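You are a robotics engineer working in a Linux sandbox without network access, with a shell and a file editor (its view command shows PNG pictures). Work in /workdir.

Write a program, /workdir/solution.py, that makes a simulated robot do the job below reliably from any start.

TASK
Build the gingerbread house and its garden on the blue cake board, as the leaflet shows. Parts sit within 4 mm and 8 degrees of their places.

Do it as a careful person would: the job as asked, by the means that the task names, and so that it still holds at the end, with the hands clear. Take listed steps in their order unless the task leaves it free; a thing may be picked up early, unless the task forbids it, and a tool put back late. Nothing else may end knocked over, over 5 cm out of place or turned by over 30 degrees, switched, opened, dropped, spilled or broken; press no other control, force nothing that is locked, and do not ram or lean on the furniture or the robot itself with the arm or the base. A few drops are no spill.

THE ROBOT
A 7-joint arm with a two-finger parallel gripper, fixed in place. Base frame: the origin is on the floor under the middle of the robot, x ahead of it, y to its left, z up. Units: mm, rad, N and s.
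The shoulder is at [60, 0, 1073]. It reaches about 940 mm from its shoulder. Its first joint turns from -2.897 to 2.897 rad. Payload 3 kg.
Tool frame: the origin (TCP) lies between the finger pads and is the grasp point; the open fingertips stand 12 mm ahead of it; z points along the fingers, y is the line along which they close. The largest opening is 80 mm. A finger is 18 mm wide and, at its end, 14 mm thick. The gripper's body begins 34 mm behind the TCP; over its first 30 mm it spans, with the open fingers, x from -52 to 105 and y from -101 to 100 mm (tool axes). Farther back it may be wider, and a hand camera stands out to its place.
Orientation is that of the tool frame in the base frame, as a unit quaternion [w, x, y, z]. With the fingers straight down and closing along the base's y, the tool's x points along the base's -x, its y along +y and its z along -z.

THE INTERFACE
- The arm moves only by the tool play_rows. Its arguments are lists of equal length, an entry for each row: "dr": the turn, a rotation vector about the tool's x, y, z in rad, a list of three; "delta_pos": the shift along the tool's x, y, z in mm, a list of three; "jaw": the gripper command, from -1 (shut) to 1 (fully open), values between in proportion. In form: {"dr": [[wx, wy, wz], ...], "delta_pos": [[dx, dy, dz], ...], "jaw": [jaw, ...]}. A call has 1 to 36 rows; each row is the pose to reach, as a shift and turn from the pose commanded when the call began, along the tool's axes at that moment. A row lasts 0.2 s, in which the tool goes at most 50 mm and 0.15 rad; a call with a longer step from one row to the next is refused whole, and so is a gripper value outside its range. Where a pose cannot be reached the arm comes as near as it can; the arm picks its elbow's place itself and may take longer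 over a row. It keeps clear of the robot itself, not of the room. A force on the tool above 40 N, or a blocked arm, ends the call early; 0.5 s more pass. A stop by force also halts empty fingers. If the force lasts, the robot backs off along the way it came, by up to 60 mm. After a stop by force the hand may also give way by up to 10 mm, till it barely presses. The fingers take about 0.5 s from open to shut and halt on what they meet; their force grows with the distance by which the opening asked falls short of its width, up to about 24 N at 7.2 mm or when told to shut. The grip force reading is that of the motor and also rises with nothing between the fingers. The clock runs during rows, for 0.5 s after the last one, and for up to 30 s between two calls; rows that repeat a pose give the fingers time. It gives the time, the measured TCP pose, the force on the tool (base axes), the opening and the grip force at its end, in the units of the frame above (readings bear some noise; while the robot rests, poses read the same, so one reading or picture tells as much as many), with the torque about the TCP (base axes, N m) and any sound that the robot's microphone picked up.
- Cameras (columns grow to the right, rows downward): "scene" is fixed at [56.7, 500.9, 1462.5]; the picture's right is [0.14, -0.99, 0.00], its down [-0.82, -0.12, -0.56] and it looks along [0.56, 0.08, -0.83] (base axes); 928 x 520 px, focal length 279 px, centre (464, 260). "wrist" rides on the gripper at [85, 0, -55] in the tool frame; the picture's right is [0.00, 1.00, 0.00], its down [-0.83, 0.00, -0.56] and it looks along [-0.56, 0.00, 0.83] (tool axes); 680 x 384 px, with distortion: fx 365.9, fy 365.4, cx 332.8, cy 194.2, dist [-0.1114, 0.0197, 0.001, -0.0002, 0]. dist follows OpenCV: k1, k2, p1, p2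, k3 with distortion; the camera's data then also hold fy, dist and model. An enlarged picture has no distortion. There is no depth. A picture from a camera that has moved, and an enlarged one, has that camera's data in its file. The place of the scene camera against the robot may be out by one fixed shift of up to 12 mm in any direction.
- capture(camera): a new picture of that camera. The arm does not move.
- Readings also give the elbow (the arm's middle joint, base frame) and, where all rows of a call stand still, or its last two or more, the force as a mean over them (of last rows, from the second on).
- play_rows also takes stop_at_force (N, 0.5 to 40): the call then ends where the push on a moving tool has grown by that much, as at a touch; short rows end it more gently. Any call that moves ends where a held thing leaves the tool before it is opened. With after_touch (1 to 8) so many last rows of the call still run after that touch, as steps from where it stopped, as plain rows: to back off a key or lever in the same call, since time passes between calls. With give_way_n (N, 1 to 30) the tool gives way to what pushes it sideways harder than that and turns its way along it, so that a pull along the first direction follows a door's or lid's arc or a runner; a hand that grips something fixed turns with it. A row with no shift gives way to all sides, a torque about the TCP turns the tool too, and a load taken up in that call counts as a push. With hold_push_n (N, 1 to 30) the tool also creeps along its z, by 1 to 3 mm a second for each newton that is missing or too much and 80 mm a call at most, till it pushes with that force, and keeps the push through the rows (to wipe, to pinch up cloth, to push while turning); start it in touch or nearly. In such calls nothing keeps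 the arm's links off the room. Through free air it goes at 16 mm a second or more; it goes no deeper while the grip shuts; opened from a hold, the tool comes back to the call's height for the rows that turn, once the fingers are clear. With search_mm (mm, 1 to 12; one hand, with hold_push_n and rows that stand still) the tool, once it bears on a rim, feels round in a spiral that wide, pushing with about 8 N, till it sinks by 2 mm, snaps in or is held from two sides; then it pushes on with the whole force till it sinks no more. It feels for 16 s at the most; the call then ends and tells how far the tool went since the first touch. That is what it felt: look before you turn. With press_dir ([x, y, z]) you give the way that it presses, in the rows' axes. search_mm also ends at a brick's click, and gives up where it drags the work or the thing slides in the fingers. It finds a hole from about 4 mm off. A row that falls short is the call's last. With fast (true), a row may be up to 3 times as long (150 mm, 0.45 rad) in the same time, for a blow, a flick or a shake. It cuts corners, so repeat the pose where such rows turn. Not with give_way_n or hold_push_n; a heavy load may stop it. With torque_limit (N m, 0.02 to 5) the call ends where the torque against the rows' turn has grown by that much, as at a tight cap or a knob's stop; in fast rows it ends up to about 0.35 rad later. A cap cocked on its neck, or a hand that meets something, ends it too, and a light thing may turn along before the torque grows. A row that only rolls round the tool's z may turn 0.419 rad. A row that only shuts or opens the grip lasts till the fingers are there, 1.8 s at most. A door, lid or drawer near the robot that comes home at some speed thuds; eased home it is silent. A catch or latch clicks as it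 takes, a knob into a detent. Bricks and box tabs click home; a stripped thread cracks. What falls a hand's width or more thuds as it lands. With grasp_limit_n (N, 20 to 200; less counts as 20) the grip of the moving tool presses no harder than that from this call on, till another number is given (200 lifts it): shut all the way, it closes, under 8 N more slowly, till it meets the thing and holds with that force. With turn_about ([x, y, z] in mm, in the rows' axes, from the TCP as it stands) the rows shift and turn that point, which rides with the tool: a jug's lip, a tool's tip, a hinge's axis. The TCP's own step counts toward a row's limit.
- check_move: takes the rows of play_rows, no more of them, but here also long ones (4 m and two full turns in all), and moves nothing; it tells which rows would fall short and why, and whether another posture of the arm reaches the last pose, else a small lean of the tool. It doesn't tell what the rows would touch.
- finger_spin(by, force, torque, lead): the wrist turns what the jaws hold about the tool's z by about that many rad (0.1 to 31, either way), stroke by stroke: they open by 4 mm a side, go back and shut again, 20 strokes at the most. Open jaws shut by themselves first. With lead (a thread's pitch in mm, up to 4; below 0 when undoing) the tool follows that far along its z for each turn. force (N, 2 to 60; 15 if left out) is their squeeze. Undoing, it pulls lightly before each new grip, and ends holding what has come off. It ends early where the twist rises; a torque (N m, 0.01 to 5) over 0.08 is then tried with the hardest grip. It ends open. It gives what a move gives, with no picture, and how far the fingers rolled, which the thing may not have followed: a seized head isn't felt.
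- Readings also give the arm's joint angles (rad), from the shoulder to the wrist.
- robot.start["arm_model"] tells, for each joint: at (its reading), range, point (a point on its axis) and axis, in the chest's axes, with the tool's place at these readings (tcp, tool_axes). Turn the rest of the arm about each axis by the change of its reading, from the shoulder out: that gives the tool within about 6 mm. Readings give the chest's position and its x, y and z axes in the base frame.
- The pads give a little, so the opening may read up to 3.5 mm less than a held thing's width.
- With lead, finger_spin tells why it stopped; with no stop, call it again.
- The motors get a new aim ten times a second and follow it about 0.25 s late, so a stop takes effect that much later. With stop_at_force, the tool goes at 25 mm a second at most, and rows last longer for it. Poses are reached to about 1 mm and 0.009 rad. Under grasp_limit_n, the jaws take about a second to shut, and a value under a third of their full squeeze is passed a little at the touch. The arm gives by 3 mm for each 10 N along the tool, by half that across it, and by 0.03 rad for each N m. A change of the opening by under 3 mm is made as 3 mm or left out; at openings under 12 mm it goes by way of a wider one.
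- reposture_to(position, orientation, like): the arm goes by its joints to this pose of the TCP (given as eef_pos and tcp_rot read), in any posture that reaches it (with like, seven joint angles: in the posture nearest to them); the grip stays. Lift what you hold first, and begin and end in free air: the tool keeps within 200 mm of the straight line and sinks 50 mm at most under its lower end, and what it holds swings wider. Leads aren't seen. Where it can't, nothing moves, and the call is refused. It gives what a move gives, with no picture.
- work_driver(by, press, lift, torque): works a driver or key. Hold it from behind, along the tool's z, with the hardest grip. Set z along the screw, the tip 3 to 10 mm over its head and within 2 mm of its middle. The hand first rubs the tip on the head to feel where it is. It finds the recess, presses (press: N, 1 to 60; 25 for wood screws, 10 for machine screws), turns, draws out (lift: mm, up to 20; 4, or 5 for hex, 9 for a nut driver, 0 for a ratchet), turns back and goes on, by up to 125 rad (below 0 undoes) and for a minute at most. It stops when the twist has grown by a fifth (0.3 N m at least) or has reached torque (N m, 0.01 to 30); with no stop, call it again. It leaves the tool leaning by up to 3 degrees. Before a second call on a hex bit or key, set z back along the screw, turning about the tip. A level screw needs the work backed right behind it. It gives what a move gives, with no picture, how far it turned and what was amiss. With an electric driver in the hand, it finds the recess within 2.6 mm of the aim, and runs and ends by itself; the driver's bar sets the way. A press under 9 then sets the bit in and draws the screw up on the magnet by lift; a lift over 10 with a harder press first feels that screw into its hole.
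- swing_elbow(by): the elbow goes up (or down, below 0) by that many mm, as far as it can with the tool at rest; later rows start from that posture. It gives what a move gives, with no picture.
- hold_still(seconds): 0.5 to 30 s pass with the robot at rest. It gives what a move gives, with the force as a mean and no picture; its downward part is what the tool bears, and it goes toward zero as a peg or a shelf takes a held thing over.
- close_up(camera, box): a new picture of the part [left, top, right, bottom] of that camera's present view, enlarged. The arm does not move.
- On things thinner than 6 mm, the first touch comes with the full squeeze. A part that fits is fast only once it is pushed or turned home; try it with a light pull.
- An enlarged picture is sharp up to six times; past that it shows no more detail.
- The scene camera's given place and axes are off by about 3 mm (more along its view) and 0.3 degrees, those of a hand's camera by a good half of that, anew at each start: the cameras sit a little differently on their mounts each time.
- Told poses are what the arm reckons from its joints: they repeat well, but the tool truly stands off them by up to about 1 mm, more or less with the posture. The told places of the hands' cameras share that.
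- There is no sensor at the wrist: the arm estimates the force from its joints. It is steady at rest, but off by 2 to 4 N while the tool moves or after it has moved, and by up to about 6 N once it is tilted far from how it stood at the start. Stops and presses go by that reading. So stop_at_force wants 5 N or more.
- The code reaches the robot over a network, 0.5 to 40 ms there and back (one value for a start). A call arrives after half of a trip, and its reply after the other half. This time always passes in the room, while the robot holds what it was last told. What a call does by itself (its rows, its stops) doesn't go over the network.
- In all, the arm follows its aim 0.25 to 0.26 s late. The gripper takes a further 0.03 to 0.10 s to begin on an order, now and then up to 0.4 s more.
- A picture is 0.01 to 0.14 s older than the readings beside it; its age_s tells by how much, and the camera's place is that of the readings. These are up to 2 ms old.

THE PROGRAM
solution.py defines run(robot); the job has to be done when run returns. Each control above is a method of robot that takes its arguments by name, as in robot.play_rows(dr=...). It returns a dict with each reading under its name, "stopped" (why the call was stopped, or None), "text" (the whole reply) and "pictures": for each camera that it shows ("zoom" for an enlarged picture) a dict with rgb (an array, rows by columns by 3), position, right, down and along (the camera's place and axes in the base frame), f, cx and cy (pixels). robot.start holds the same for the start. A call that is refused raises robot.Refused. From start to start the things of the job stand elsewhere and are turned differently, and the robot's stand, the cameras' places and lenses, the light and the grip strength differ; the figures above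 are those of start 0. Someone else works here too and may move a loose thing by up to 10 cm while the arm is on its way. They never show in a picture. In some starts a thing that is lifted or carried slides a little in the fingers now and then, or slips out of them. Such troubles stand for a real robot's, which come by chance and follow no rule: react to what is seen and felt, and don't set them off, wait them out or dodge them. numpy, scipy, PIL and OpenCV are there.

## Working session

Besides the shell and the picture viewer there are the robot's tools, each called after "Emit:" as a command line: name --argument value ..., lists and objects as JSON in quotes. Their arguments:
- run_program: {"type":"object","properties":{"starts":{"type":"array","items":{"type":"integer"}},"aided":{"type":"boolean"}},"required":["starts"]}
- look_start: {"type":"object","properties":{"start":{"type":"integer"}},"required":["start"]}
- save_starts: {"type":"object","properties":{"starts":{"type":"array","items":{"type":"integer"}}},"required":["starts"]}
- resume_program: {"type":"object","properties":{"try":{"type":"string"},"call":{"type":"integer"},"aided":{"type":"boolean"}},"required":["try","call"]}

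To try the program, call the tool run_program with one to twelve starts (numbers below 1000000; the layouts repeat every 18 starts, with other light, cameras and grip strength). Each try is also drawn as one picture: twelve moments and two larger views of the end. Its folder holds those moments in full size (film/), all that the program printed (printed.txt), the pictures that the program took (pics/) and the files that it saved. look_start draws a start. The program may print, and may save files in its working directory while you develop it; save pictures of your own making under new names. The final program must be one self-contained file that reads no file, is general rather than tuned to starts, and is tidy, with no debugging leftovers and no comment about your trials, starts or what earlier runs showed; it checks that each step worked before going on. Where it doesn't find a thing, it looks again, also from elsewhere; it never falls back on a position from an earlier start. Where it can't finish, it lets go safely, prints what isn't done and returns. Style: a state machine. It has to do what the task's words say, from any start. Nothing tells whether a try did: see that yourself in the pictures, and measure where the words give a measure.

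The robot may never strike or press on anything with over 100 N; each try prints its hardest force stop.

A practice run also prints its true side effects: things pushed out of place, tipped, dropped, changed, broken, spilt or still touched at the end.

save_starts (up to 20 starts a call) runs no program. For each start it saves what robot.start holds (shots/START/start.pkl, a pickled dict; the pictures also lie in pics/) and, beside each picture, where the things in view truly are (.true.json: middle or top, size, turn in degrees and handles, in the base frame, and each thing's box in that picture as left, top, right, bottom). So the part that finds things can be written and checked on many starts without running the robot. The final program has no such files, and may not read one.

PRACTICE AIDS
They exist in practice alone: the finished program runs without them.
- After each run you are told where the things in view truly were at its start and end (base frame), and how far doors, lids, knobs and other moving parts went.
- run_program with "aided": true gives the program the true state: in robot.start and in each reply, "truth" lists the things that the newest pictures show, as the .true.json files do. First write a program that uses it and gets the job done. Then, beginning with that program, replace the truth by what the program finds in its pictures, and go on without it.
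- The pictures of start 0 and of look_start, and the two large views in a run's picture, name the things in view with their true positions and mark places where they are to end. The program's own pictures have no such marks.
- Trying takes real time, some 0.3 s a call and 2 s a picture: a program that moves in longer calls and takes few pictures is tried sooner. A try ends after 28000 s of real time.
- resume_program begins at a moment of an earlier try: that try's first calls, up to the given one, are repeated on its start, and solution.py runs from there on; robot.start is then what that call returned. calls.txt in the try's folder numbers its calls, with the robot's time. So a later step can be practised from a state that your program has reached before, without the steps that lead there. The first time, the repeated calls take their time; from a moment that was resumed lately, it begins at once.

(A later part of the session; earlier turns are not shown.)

View /workdir/m.png

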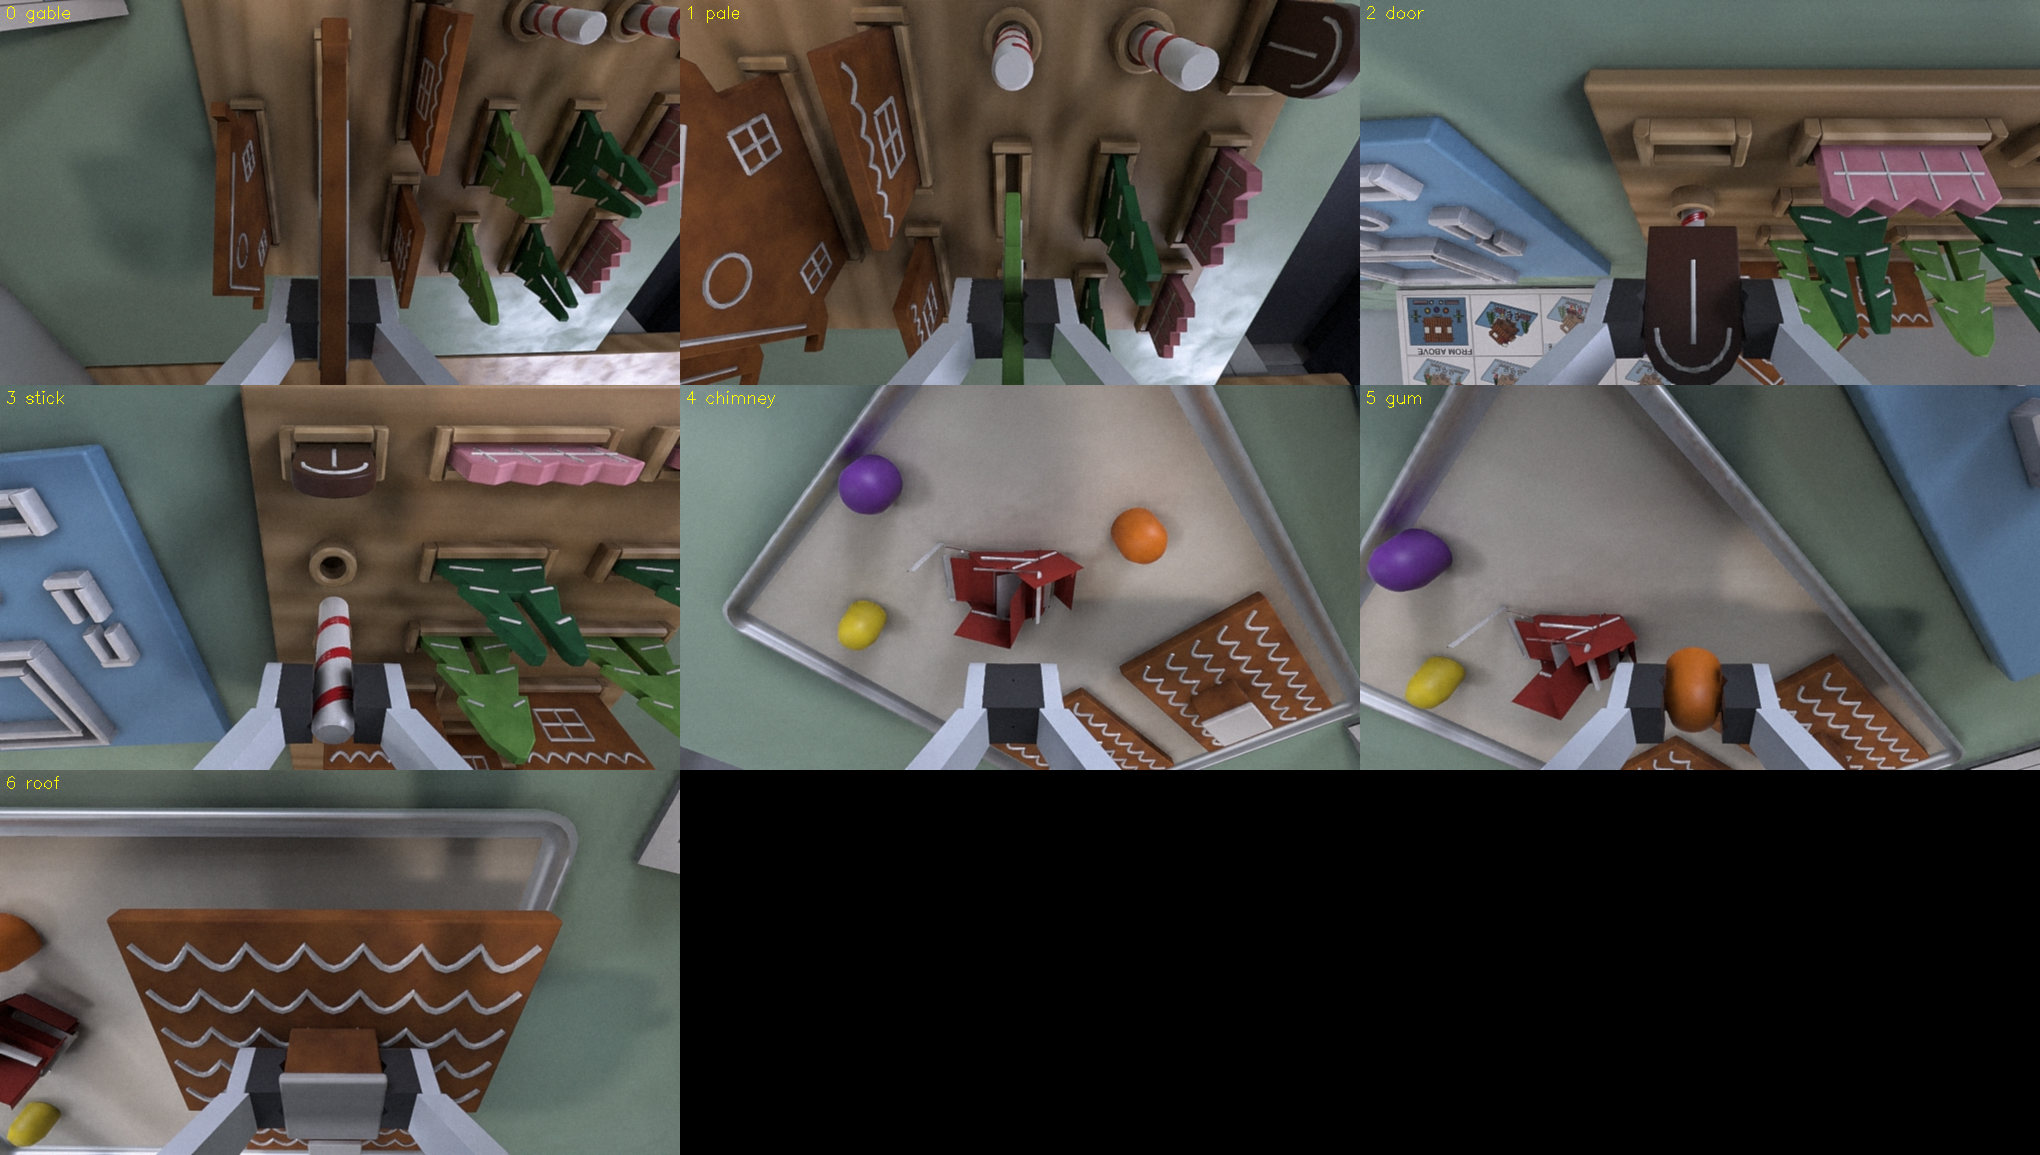

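```bash
cd /workdir; ls -la . src dev runs; wc -l src/* dev/*.py
```

```text
.:
total 13628
drwxr-xr-x  8 agent agent    4096 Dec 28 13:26 .
drwxr-xr-x 22 root  root     4096 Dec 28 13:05 ..
drwxr-xr-x  2 agent agent    4096 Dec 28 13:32 dev
-rw-r--r--  1 agent agent 2699945 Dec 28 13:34 m.png
-rw-r--r--  1 agent agent 3960425 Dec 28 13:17 m0.png
-rw-r--r--  1 agent agent 3025235 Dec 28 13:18 m1.png
-rw-r--r--  1 agent agent 4218054 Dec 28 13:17 m2.png
-rw-r--r--  1 agent agent     781 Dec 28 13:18 mont.py
drwxr-xr-x  2 agent agent    4096 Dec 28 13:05 pics
drwxr-xr-x  8 agent agent    4096 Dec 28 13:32 runs
drwxr-xr-x 20 agent agent    4096 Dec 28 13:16 shots
-rw-r--r--  1 agent agent    4577 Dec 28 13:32 solution.py
drwxr-xr-x  2 agent agent    4096 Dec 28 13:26 src
drwxr-xr-x  3 agent agent    4096 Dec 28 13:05 start0

dev:
total 52
drwxr-xr-x 2 agent agent 4096 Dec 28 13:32 .
drwxr-xr-x 8 agent agent 4096 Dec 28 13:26 ..
-rw-r--r-- 1 agent agent  679 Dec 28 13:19 ex1.py
-rw-r--r-- 1 agent agent 1193 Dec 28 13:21 ex2.py
-rw-r--r-- 1 agent agent  424 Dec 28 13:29 ex3.py
-rw-r--r-- 1 agent agent 1880 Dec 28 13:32 ex4.py
-rw-r--r-- 1 agent agent 2697 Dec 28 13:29 exlib.py
-rw-r--r-- 1 agent agent 5757 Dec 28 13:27 models.py
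-rw-r--r-- 1 agent agent 1165 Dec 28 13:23 rect.py
-rw-r--r-- 1 agent agent 3406 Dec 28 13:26 shapefit.py
-rw-r--r-- 1 agent agent  365 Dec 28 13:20 show.py
-rw-r--r-- 1 agent agent  268 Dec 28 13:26 tonesdef.py

runs:
total 32
drwxr-xr-x 8 agent agent 4096 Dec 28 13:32 .
drwxr-xr-x 8 agent agent 4096 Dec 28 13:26 ..
drwxr-xr-x 4 agent agent 4096 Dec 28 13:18 002_start15
drwxr-xr-x 4 agent agent 4096 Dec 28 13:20 003_start4
drwxr-xr-x 4 agent agent 4096 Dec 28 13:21 004_start4
drwxr-xr-x 4 agent agent 4096 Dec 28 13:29 005_start3
drwxr-xr-x 4 agent agent 4096 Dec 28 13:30 006_start5
drwxr-xr-x 4 agent agent 4096 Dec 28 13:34 007_start4

src:
total 32
drwxr-xr-x 2 agent agent 4096 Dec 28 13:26 .
drwxr-xr-x 8 agent agent 4096 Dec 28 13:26 ..
-rw-r--r-- 1 agent agent 8877 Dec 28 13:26 a_geometry.py
-rw-r--r-- 1 agent agent 9724 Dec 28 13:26 c_vision.py
  221 src/a_geometry.py
  175 src/c_vision.py
   14 dev/ex1.py
   23 dev/ex2.py
   10 dev/ex3.py
   29 dev/ex4.py
   52 dev/exlib.py
   79 dev/models.py
   17 dev/rect.py
   50 dev/shapefit.py
    8 dev/show.py
    2 dev/tonesdef.py
  680 total
```

```bash
cd /workdir; cat src/a_geometry.py
```

```text
"""Builds the gingerbread house and its garden on the cake board, in the leaflet's order.

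Every thing is known by its shape, and found by fitting that shape to the pictures of
the hand's camera. Lengths are in mm and angles in rad; a pose is a 4 x 4 matrix.
"""
import itertools

import cv2
import numpy as np
from scipy.optimize import least_squares
from scipy.spatial.transform import Rotation

# ---------------------------------------------------------------------------- geometry

X, Y, Z = np.eye(3)
rad = np.radians


def pose(position=(0, 0, 0), turn=(0, 0, 0)):
    """The pose with this position and this rotation vector or matrix."""
    T = np.eye(4)
    turn = np.asarray(turn, float)
    T[:3, :3] = turn if turn.ndim == 2 else Rotation.from_rotvec(turn).as_matrix()
    T[:3, 3] = position
    return T


def turned(axis, angle):
    return pose(turn=np.multiply(axis, angle))


def inverse(T):
    return pose(-T[:3, :3].T @ T[:3, 3], T[:3, :3].T)


def apply(T, points):
    return np.asarray(points, float) @ T[:3, :3].T + T[:3, 3]


def shifted(T, shift):
    """The pose T moved along the base's axes."""
    return pose(shift) @ T


def twist(T):
    return np.r_[T[:3, 3], Rotation.from_matrix(T[:3, :3]).as_rotvec()]


def gap(A, B):
    """The distance and the angle between two poses."""
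    step = twist(inverse(A) @ B)
    return np.linalg.norm(step[:3]), np.linalg.norm(step[3:])


def between(A, B, share):
    step = twist(inverse(A) @ B) * share
    return A @ pose(step[:3], step[3:])


def heading(vector):
    return np.arctan2(vector[1], vector[0])


def wrapped(angle):
    return (angle + np.pi) % (2 * np.pi) - np.pi


def unit(vectors):
    return vectors / np.maximum(np.linalg.norm(vectors, axis=-1, keepdims=True), 1e-9)


class Solid:
    """A convex solid of one material, spanned by two rings with equally many corners."""

    def __init__(self, first, second, material):
        first, second = np.asarray(first, float), np.asarray(second, float)
        self.material = material
        self.corners = np.vstack([first, second])
        first_next, second_next = np.roll(first, -1, 0), np.roll(second, -1, 0)
        normals = unit(np.vstack([np.cross(second_next - first, second - first_next),
                                  np.cross(first, first_next).sum(0),
                                  np.cross(second, second_next).sum(0)]))
        anchors = np.vstack([first, first[0], second[0]])
        normals *= np.sign(((anchors - self.corners.mean(0)) * normals).sum(1))[:, None]
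        self.planes = np.c_[normals, (normals * anchors).sum(1)]
        sides, caps = normals[:-2], np.repeat(normals[-2:, None], len(first), 1)
        # An edge is its two ends and the normals of the two faces that meet in it.
        self.edges = np.vstack([np.stack([first, first_next, sides, caps[0]], 1),
                                np.stack([second, second_next, sides, caps[1]], 1),
                                np.stack([first, second, sides, np.roll(sides, 1, 0)], 1)])


def slab(outline, y0, y1, material):
    """A convex outline in x and z, drawn out along y."""
    return Solid([(x, y0, z) for x, z in outline], [(x, y1, z) for x, z in outline], material)


def block(x0, x1, y0, y1, z0, z1, material):
    return slab([(x0, z0), (x1, z0), (x1, z1), (x0, z1)], y0, y1, material)


def mirrored(outline):
    return [(-x, z) for x, z in outline]


def symmetric(half):
    """The whole outline of a right half that is given from the bottom up."""
    return list(half) + [(-x, z) for x, z in half[::-1] if x]


def lathed(profile, material, sides=16):
    """A convex body of revolution from its (radius, z) profile."""
    angles = np.arange(sides) * 2 * np.pi / sides
    rings = [np.c_[r * np.cos(angles), r * np.sin(angles), np.full(sides, z)] for r, z in profile]
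    return [Solid(a, b, material) for a, b in zip(rings, rings[1:])]


def bead(start, end, height, chamfer):
    """The cross-section of a rail: upright sides under a chamfered top."""
    inset, drop = chamfer
    return [(start, 0), (end, 0), (end, height - drop), (end - inset, height),
            (start + inset, height), (start, height - drop)]


def rail(x0, x1, y0, y1, height, chamfer, material):
    """A straight rail that runs along the longer side of its footprint."""
    if y1 - y0 > x1 - x0:
        return slab(bead(x0, x1, height, chamfer), y0, y1, material)
    section = bead(y0, y1, height, chamfer)
    return Solid([(x0, y, z) for y, z in section], [(x1, y, z) for y, z in section], material)


def socket(x, y, half_x, half_y, width, height, chamfer, material):
    """Four rails round a rectangular opening."""
    return ([rail(x - half_x, x + half_x, y0, y0 + width, height, chamfer, material)
             for y0 in (y - half_y - width, y + half_y)]
            + [rail(x0, x0 + width, y - half_y - width, y + half_y + width, height, chamfer, material)
               for x0 in (x - half_x - width, x + half_x)])


def collar(x, y, inner, outer, height, chamfer, material, sides=16):
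    """A rail bent into a ring."""
    section = bead(inner, outer, height, chamfer)
    cuts = [[(x + r * np.cos(a), y + r * np.sin(a), z) for r, z in section]
            for a in np.linspace(0, 2 * np.pi, sides + 1)]
    return [Solid(a, b, material) for a, b in zip(cuts, cuts[1:])]


def piping(strokes, half_thickness):
    """Icing lines on both faces of a flat part: the ends and the face's normal of each piece."""
    return [[(a[0], side * half_thickness, a[1]), (b[0], side * half_thickness, b[1]), side * Y]
            for side in (-1, 1) for stroke in strokes for a, b in zip(stroke, stroke[1:])]


def arc(x, z, radius, start, end, pieces):
    return [(x + radius * np.cos(a), z + radius * np.sin(a)) for a in np.linspace(start, end, pieces + 1)]


def window(x, z, half_x, half_z):
    return ([[(x - half_x, z + k * half_z), (x + half_x, z + k * half_z)] for k in (-1, 0, 1)]
            + [[(x + k * half_x, z - half_z), (x + k * half_x, z + half_z)] for k in (-1, 0, 1)])


class Shape:
    """A union of convex solids, with the icing lines that are drawn on it."""

    def __init__(self, solids, lines=()):
        self.planes = np.tile([0.0, 0.0, 0.0, 1e6], (len(solids), max(len(s.planes) for s in solids), 1))
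        for planes, solid in zip(self.planes, solids):
            planes[:len(solid.planes)] = solid.planes
        self.centres = np.array([(s.corners.min(0) + s.corners.max(0)) / 2 for s in solids])
        self.radii = np.array([np.linalg.norm(s.corners - c, axis=1).max() for s, c in zip(solids, self.centres)])
        self.materials = np.array([s.material for s in solids])
        self.edges = np.vstack([s.edges for s in solids])
        self.lines = np.array(lines, float).reshape(-1, 3, 3)
        self.corners = np.vstack([s.corners for s in solids])
        self.centre = (self.corners.min(0) + self.corners.max(0)) / 2
        self.radius = np.linalg.norm(self.corners - self.centre, axis=1).max()

    def meet(self, origin, rays):
        """Where unit rays from one origin enter the solids: ray, distance, material, normal."""
        offsets = self.centres - origin
        ray, solid = np.nonzero((offsets ** 2).sum(1) - (rays @ offsets.T) ** 2 < self.radii ** 2)
        room = (self.planes[..., 3] - self.planes[..., :3] @ origin)[solid]
        rate = np.einsum('ijk,ik->ij', self.planes[solid, :, :3], rays[ray]) + 1e-12
        reach = room / rate
        entries = np.where(rate < 0, reach, -np.inf)
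        face = entries.argmax(1)
        entry = entries[np.arange(len(face)), face]
        hit = (entry > 0) & (entry < np.where(rate > 0, reach, np.inf).min(1))
        return ray[hit], entry[hit], self.materials[solid[hit]], self.planes[solid[hit], face[hit], :3]


class Body:
    """A shape at a pose."""

    def __init__(self, shape, T=None):
        self.shape, self.T = shape, T

    @property
    def centre(self):
        return apply(self.T, self.shape.centre)


def cast(bodies, origin, rays):
    """What each unit ray meets first: distance, index of the body, material and normal."""
    depth, owner = np.full(len(rays), np.inf), np.full(len(rays), -1)
    material, normal = np.full(len(rays), -1), np.zeros((len(rays), 3))
    for index, body in enumerate(bodies):
        offset = body.centre - origin
        near = np.flatnonzero(offset @ offset - (rays @ offset) ** 2 < body.shape.radius ** 2)
        if not len(near):
            continue
        R = body.T[:3, :3]
        ray, entry, stuff, facing = body.shape.meet((origin - body.T[:3, 3]) @ R, rays[near] @ R)
        order = np.argsort(-entry)
        order = order[entry[order] < depth[near[ray[order]]]]
        ray = near[ray[order]]
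        depth[ray], owner[ray], material[ray], normal[ray] = entry[order], index, stuff[order], facing[order] @ R.T
    return depth, owner, material, normal
```

```bash
cd /workdir; cat src/c_vision.py; cat dev/tonesdef.py
```

```text
# ------------------------------------------------------------------------------ vision

def tones(rgb):
    """Log brightness and two log colour ratios; shade changes only the first."""
    logs = np.log(np.asarray(rgb, np.float32) + 6)
    return logs @ np.float32([[1 / 3, 1, 0.5], [1 / 3, 0, -1], [1 / 3, -1, 0.5]])


class View:
    """A picture without distortion, and the pose of the camera that took it."""

    def __init__(self, picture, correction=np.eye(4), gains=(1, 1, 1)):
        axes = Rotation.from_matrix(np.c_[picture['right'], picture['down'], picture['along']])
        self.told = pose(picture['position'], axes.as_matrix())
        self.T = self.told @ correction
        self.focal = np.array([picture['f'], picture['f'] * picture.get('aspect', 1)])
        self.middle = np.array([picture['cx'], picture['cy']])
        self.rgb = picture['rgb']
        self.size = np.array(self.rgb.shape[1::-1])
        self.smooth = cv2.GaussianBlur(self.rgb.astype(np.float32), (0, 0), 0.7) * np.float32(gains)

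    @property
    def origin(self):
        return self.T[:3, 3]

    def project(self, points):
        """The pixels of points of the base frame, and their depths."""
        local = (points - self.origin) @ self.T[:3, :3]
        depth = np.maximum(local[..., 2], 1e-3)
        return self.middle + self.focal * local[..., :2] / depth[..., None], depth

    def rays(self, pixels):
        flat = (pixels - self.middle) / self.focal
        return unit(np.c_[flat, np.ones(len(flat))]) @ self.T[:3, :3].T

    def on_level(self, pixels, height):
        """The points at this height that the pixels show."""
        rays = self.rays(np.atleast_2d(pixels))
        return self.origin + rays * ((height - self.origin[2]) / np.minimum(rays[:, 2], -1e-3))[:, None]

    def holds(self, pixels, margin=0):
        return ((pixels > margin) & (pixels < self.size - margin)).all(-1)

    def sample(self, pixels):
        grid = np.float32(pixels - 0.5)
        return cv2.remap(self.smooth, grid[..., 0], grid[..., 1], cv2.INTER_LINEAR, borderMode=cv2.BORDER_REPLICATE)


def likeness(seen, material):
    """How well tones agree with the colour of a material, from 0 to 1."""
    usual = TONES[material]
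    strength = np.linalg.norm(usual[..., 1:], axis=-1)
    way = unit(usual[..., 1:] + 1e-6)
    off = seen[..., 1:] - usual[..., 1:]
    along = (off * way).sum(-1) / (0.13 + 0.25 * strength)
    across = (off[..., 0] * way[..., 1] - off[..., 1] * way[..., 0]) / (0.11 + 0.06 * strength)
    return np.exp(-0.5 * (along ** 2 + across ** 2))


def along_pieces(pieces, spacing):
    """Points at about equal spacing on straight pieces: the piece and the share of its length."""
    lengths = np.linalg.norm(pieces[:, 1] - pieces[:, 0], axis=1)
    marks = np.arange(spacing / 2, lengths.sum(), spacing)
    ends = np.cumsum(lengths)
    piece = np.searchsorted(ends, marks)
    margin = np.minimum(0.5, 0.8 / lengths[piece])
    return piece, np.clip(1 - (ends[piece] - marks) / lengths[piece], margin, 1 - margin)


class Marks:
    """The points of a body's edges and icing lines that a view should show, each with the
    places across it at which the picture does show such an edge or line."""

    CHOICES = 5

    def __init__(self, view, body, others, reach, count=700):
        self.view = view
        shape, bodies = body.shape, [body] + [other for other in others if other is not body]
        eye = apply(inverse(body.T), view.origin)
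        facing = np.einsum('ijk,ik->ij', shape.edges[:, 2:], unit(eye - shape.edges[:, 0]))
        sharp = (shape.edges[:, 2] * shape.edges[:, 3]).sum(1) < 0.6
        grounded = (shape.edges[:, :2, 2] == 0).all(1)
        edges = np.flatnonzero((facing.max(1) > 0) & ((facing.min(1) <= 0) | sharp | grounded))
        lines = np.flatnonzero((shape.lines[:, 2] * unit(eye - shape.lines[:, 0])).sum(1) > 0.3)
        self.source = np.r_[edges, len(shape.edges) + lines]
        pieces = np.vstack([shape.edges[edges, :2], shape.lines[lines, :2]])
        total = np.linalg.norm(pieces[:, 1] - pieces[:, 0], axis=1).sum()
        piece, share = along_pieces(pieces, max(0.7, total / (2.5 * count)))
        course = pieces[piece, 1] - pieces[piece, 0]
        points = pieces[piece, 0] + share[:, None] * course
        pixels, depth = view.project(apply(body.T, points))
        tangents = view.project(apply(body.T, points + 0.1 * unit(course)))[0] - pixels
        scale = depth / view.focal[0]
        kept = np.flatnonzero(view.holds(pixels, 5) & (np.linalg.norm(tangents, axis=1) * scale > 0.015))
        normals = unit(tangents[kept]) @ np.array([[0, 1], [-1, 0]])
        aside = normals * (0.35 / scale[kept])[:, None]
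        spots = np.vstack([pixels[kept], pixels[kept] - aside, pixels[kept] + aside])
        met, owner, material, normal = (a.reshape(3, len(kept), *a.shape[1:])
                                        for a in cast(bodies, view.origin, view.rays(spots)))
        distance = np.linalg.norm(points[kept] - eye, axis=1)
        is_line = piece[kept] >= len(edges)
        differ = material[1] != material[2]
        folded = ((normal[1] * normal[2]).sum(1) < 0.6) | (np.abs(np.minimum(met[1], 1e4) - np.minimum(met[2], 1e4)) > 6)
        own = (owner[1:] == 0).any(0) & (met[1:].max(0) > distance - 3)
        shown = (met[0] > distance - 0.4) & np.where(is_line, (owner == 0).all(0), own & (differ | folded))
        kept, normals = kept[shown], normals[shown]
        self.source, self.share = self.source[piece[kept]], share[kept]
        self.points, self.pixels, self.normals, self.scale = points[kept], pixels[kept], normals, scale[kept]
        self.is_line, self.sides = is_line[shown], material[1:, shown]
        self.own_side = (owner[1:] == 0)[:, shown]
        self.weights = np.where(self.is_line | differ[shown], 1.0, 0.25)
        self.offsets, self.qualities = self._candidates(reach)

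    def __len__(self):
        return len(self.points)

    def _candidates(self, reach):
        """For each point, the best offsets along its normal in mm, and their qualities."""
        if not len(self):
            return np.zeros((2, 0, self.CHOICES))
        stride = np.maximum(0.8, 0.12 / self.scale)
        half = int(np.clip(reach / np.median(stride * self.scale), 4, 90))
        steps = np.arange(-half - 12, half + 13)
        pixels = self.pixels[:, None] + self.normals[:, None] * (stride[:, None] * steps)[..., None]
        tangents = self.normals[:, None, ::-1] * [1.5, -1.5]
        colours = sum(self.view.sample(pixels + k * tangents) for k in (-1, 0, 1)) / 3
        profile = tones(colours)
        rows, inner = np.arange(len(self))[:, None], np.arange(11, len(steps) - 11)[None]

        def at(shift, values=profile):
            return values[rows, inner + shift]

        before, after = (at(-2) + at(-3) + at(-4)) / 3, (at(2) + at(3) + at(4)) / 3
        weigh = np.float32([0.5, 1, 1])
        step = (after - before) * weigh
        height = np.linalg.norm(step, axis=-1)
        first, second = self.sides[0][:, None], self.sides[1][:, None]
        expected = (TONES[second] - TONES[first]) * weigh
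        extent = np.linalg.norm(expected, axis=-1)
        known = (first != second) & (self.sides.min(0) >= 0)[:, None]
        agreement = np.clip((unit(step) * unit(expected)).sum(-1), 0, 1) ** 2
        as_expected = known * agreement * np.clip(height / np.maximum(0.5 * extent, 0.08), 0, 1)
        inside = np.where(self.own_side[0][:, None], likeness(before, first), 0) \
            + np.where(self.own_side[1][:, None], likeness(after, second), 0)
        inside = np.sqrt(inside / np.maximum(self.own_side.sum(0), 1)[:, None])
        outside = np.where(self.own_side[0][:, None], likeness(after, first), likeness(before, second))
        anyhow = np.where(first == second, np.clip(height / 0.08, 0, 1) * np.sqrt(outside),
                          np.clip(height / 0.25, 0, 1) * (1 - 0.8 * outside) * np.where(known, 0.5, 0.9))
        quality = inside * np.maximum(as_expected, anyhow)
        slope = np.linalg.norm(at(1, colours) + at(2, colours) - at(-1, colours) - at(-2, colours), axis=-1)

        width = np.clip(np.round(1.7 / (stride * self.scale)), 2, 11).astype(int)[:, None]
        core = (at(0) + at(width // 3) + at(-(width // 3)) + at(width // 2) + at(-(width // 2)))[..., 0] / 5
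        flanks = at(width), at(-width)
        ridge = core - np.maximum(flanks[0][..., 0], flanks[1][..., 0])
        icing = np.clip(ridge / np.where(first == PINK, 0.08, 0.3), 0, 1) \
            * np.sqrt(np.maximum(likeness(flanks[0], first), likeness(flanks[1], first)))
        quality = np.where(self.is_line[:, None], icing, quality)
        slope = np.where(self.is_line[:, None], core - (flanks[0] + flanks[1])[..., 0] / 2, slope)

        left, middle, right = slope[:, :-2], slope[:, 1:-1], slope[:, 2:]
        peaks = (middle >= left) & (middle > right) & self.view.holds(pixels[:, 12:-12], 3)
        quality = quality[:, 1:-1] * peaks
        places = steps[12:-12] + np.clip(0.5 * (right - left) / np.maximum(2 * middle - left - right, 1e-6), -1, 1)
        best = np.argsort(-quality, axis=1)[:, :self.CHOICES]
        return places[rows, best] * (stride * self.scale)[:, None], quality[rows, best]

    def rates(self, T, pivot):
        """How far each point moves across its edge for a small twist of the body about the pivot."""
        points = apply(T, self.points)
        local = apply(inverse(self.view.T), points)
        across = np.c_[self.normals, -(self.normals * local[:, :2]).sum(1) / local[:, 2]]
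        across = across @ self.view.T[:3, :3].T @ pivot[:3, :3]
        return np.c_[across, np.cross(apply(inverse(pivot), points), across)]

TONES = np.array([[5.1,0,0],[4.6,-0.6,0],[4.0,1.15,0.05],[4.5,0.65,-0.05],[4.0,-0.5,-0.6],[4.5,0.4,-0.6],[4.9,0.25,0.3],[3.8,0.3,0.1],[3.7,1.0,0.55],
 [4.6,1.5,-0.6],[4.1,-0.35,0.7],[4.4,1.55,0.1],[4.7,0.0,-0.17],[5.0,0.1,0],[3.5,0,0],[4.8,0,0],[4.6,0,0]],np.float32)
```

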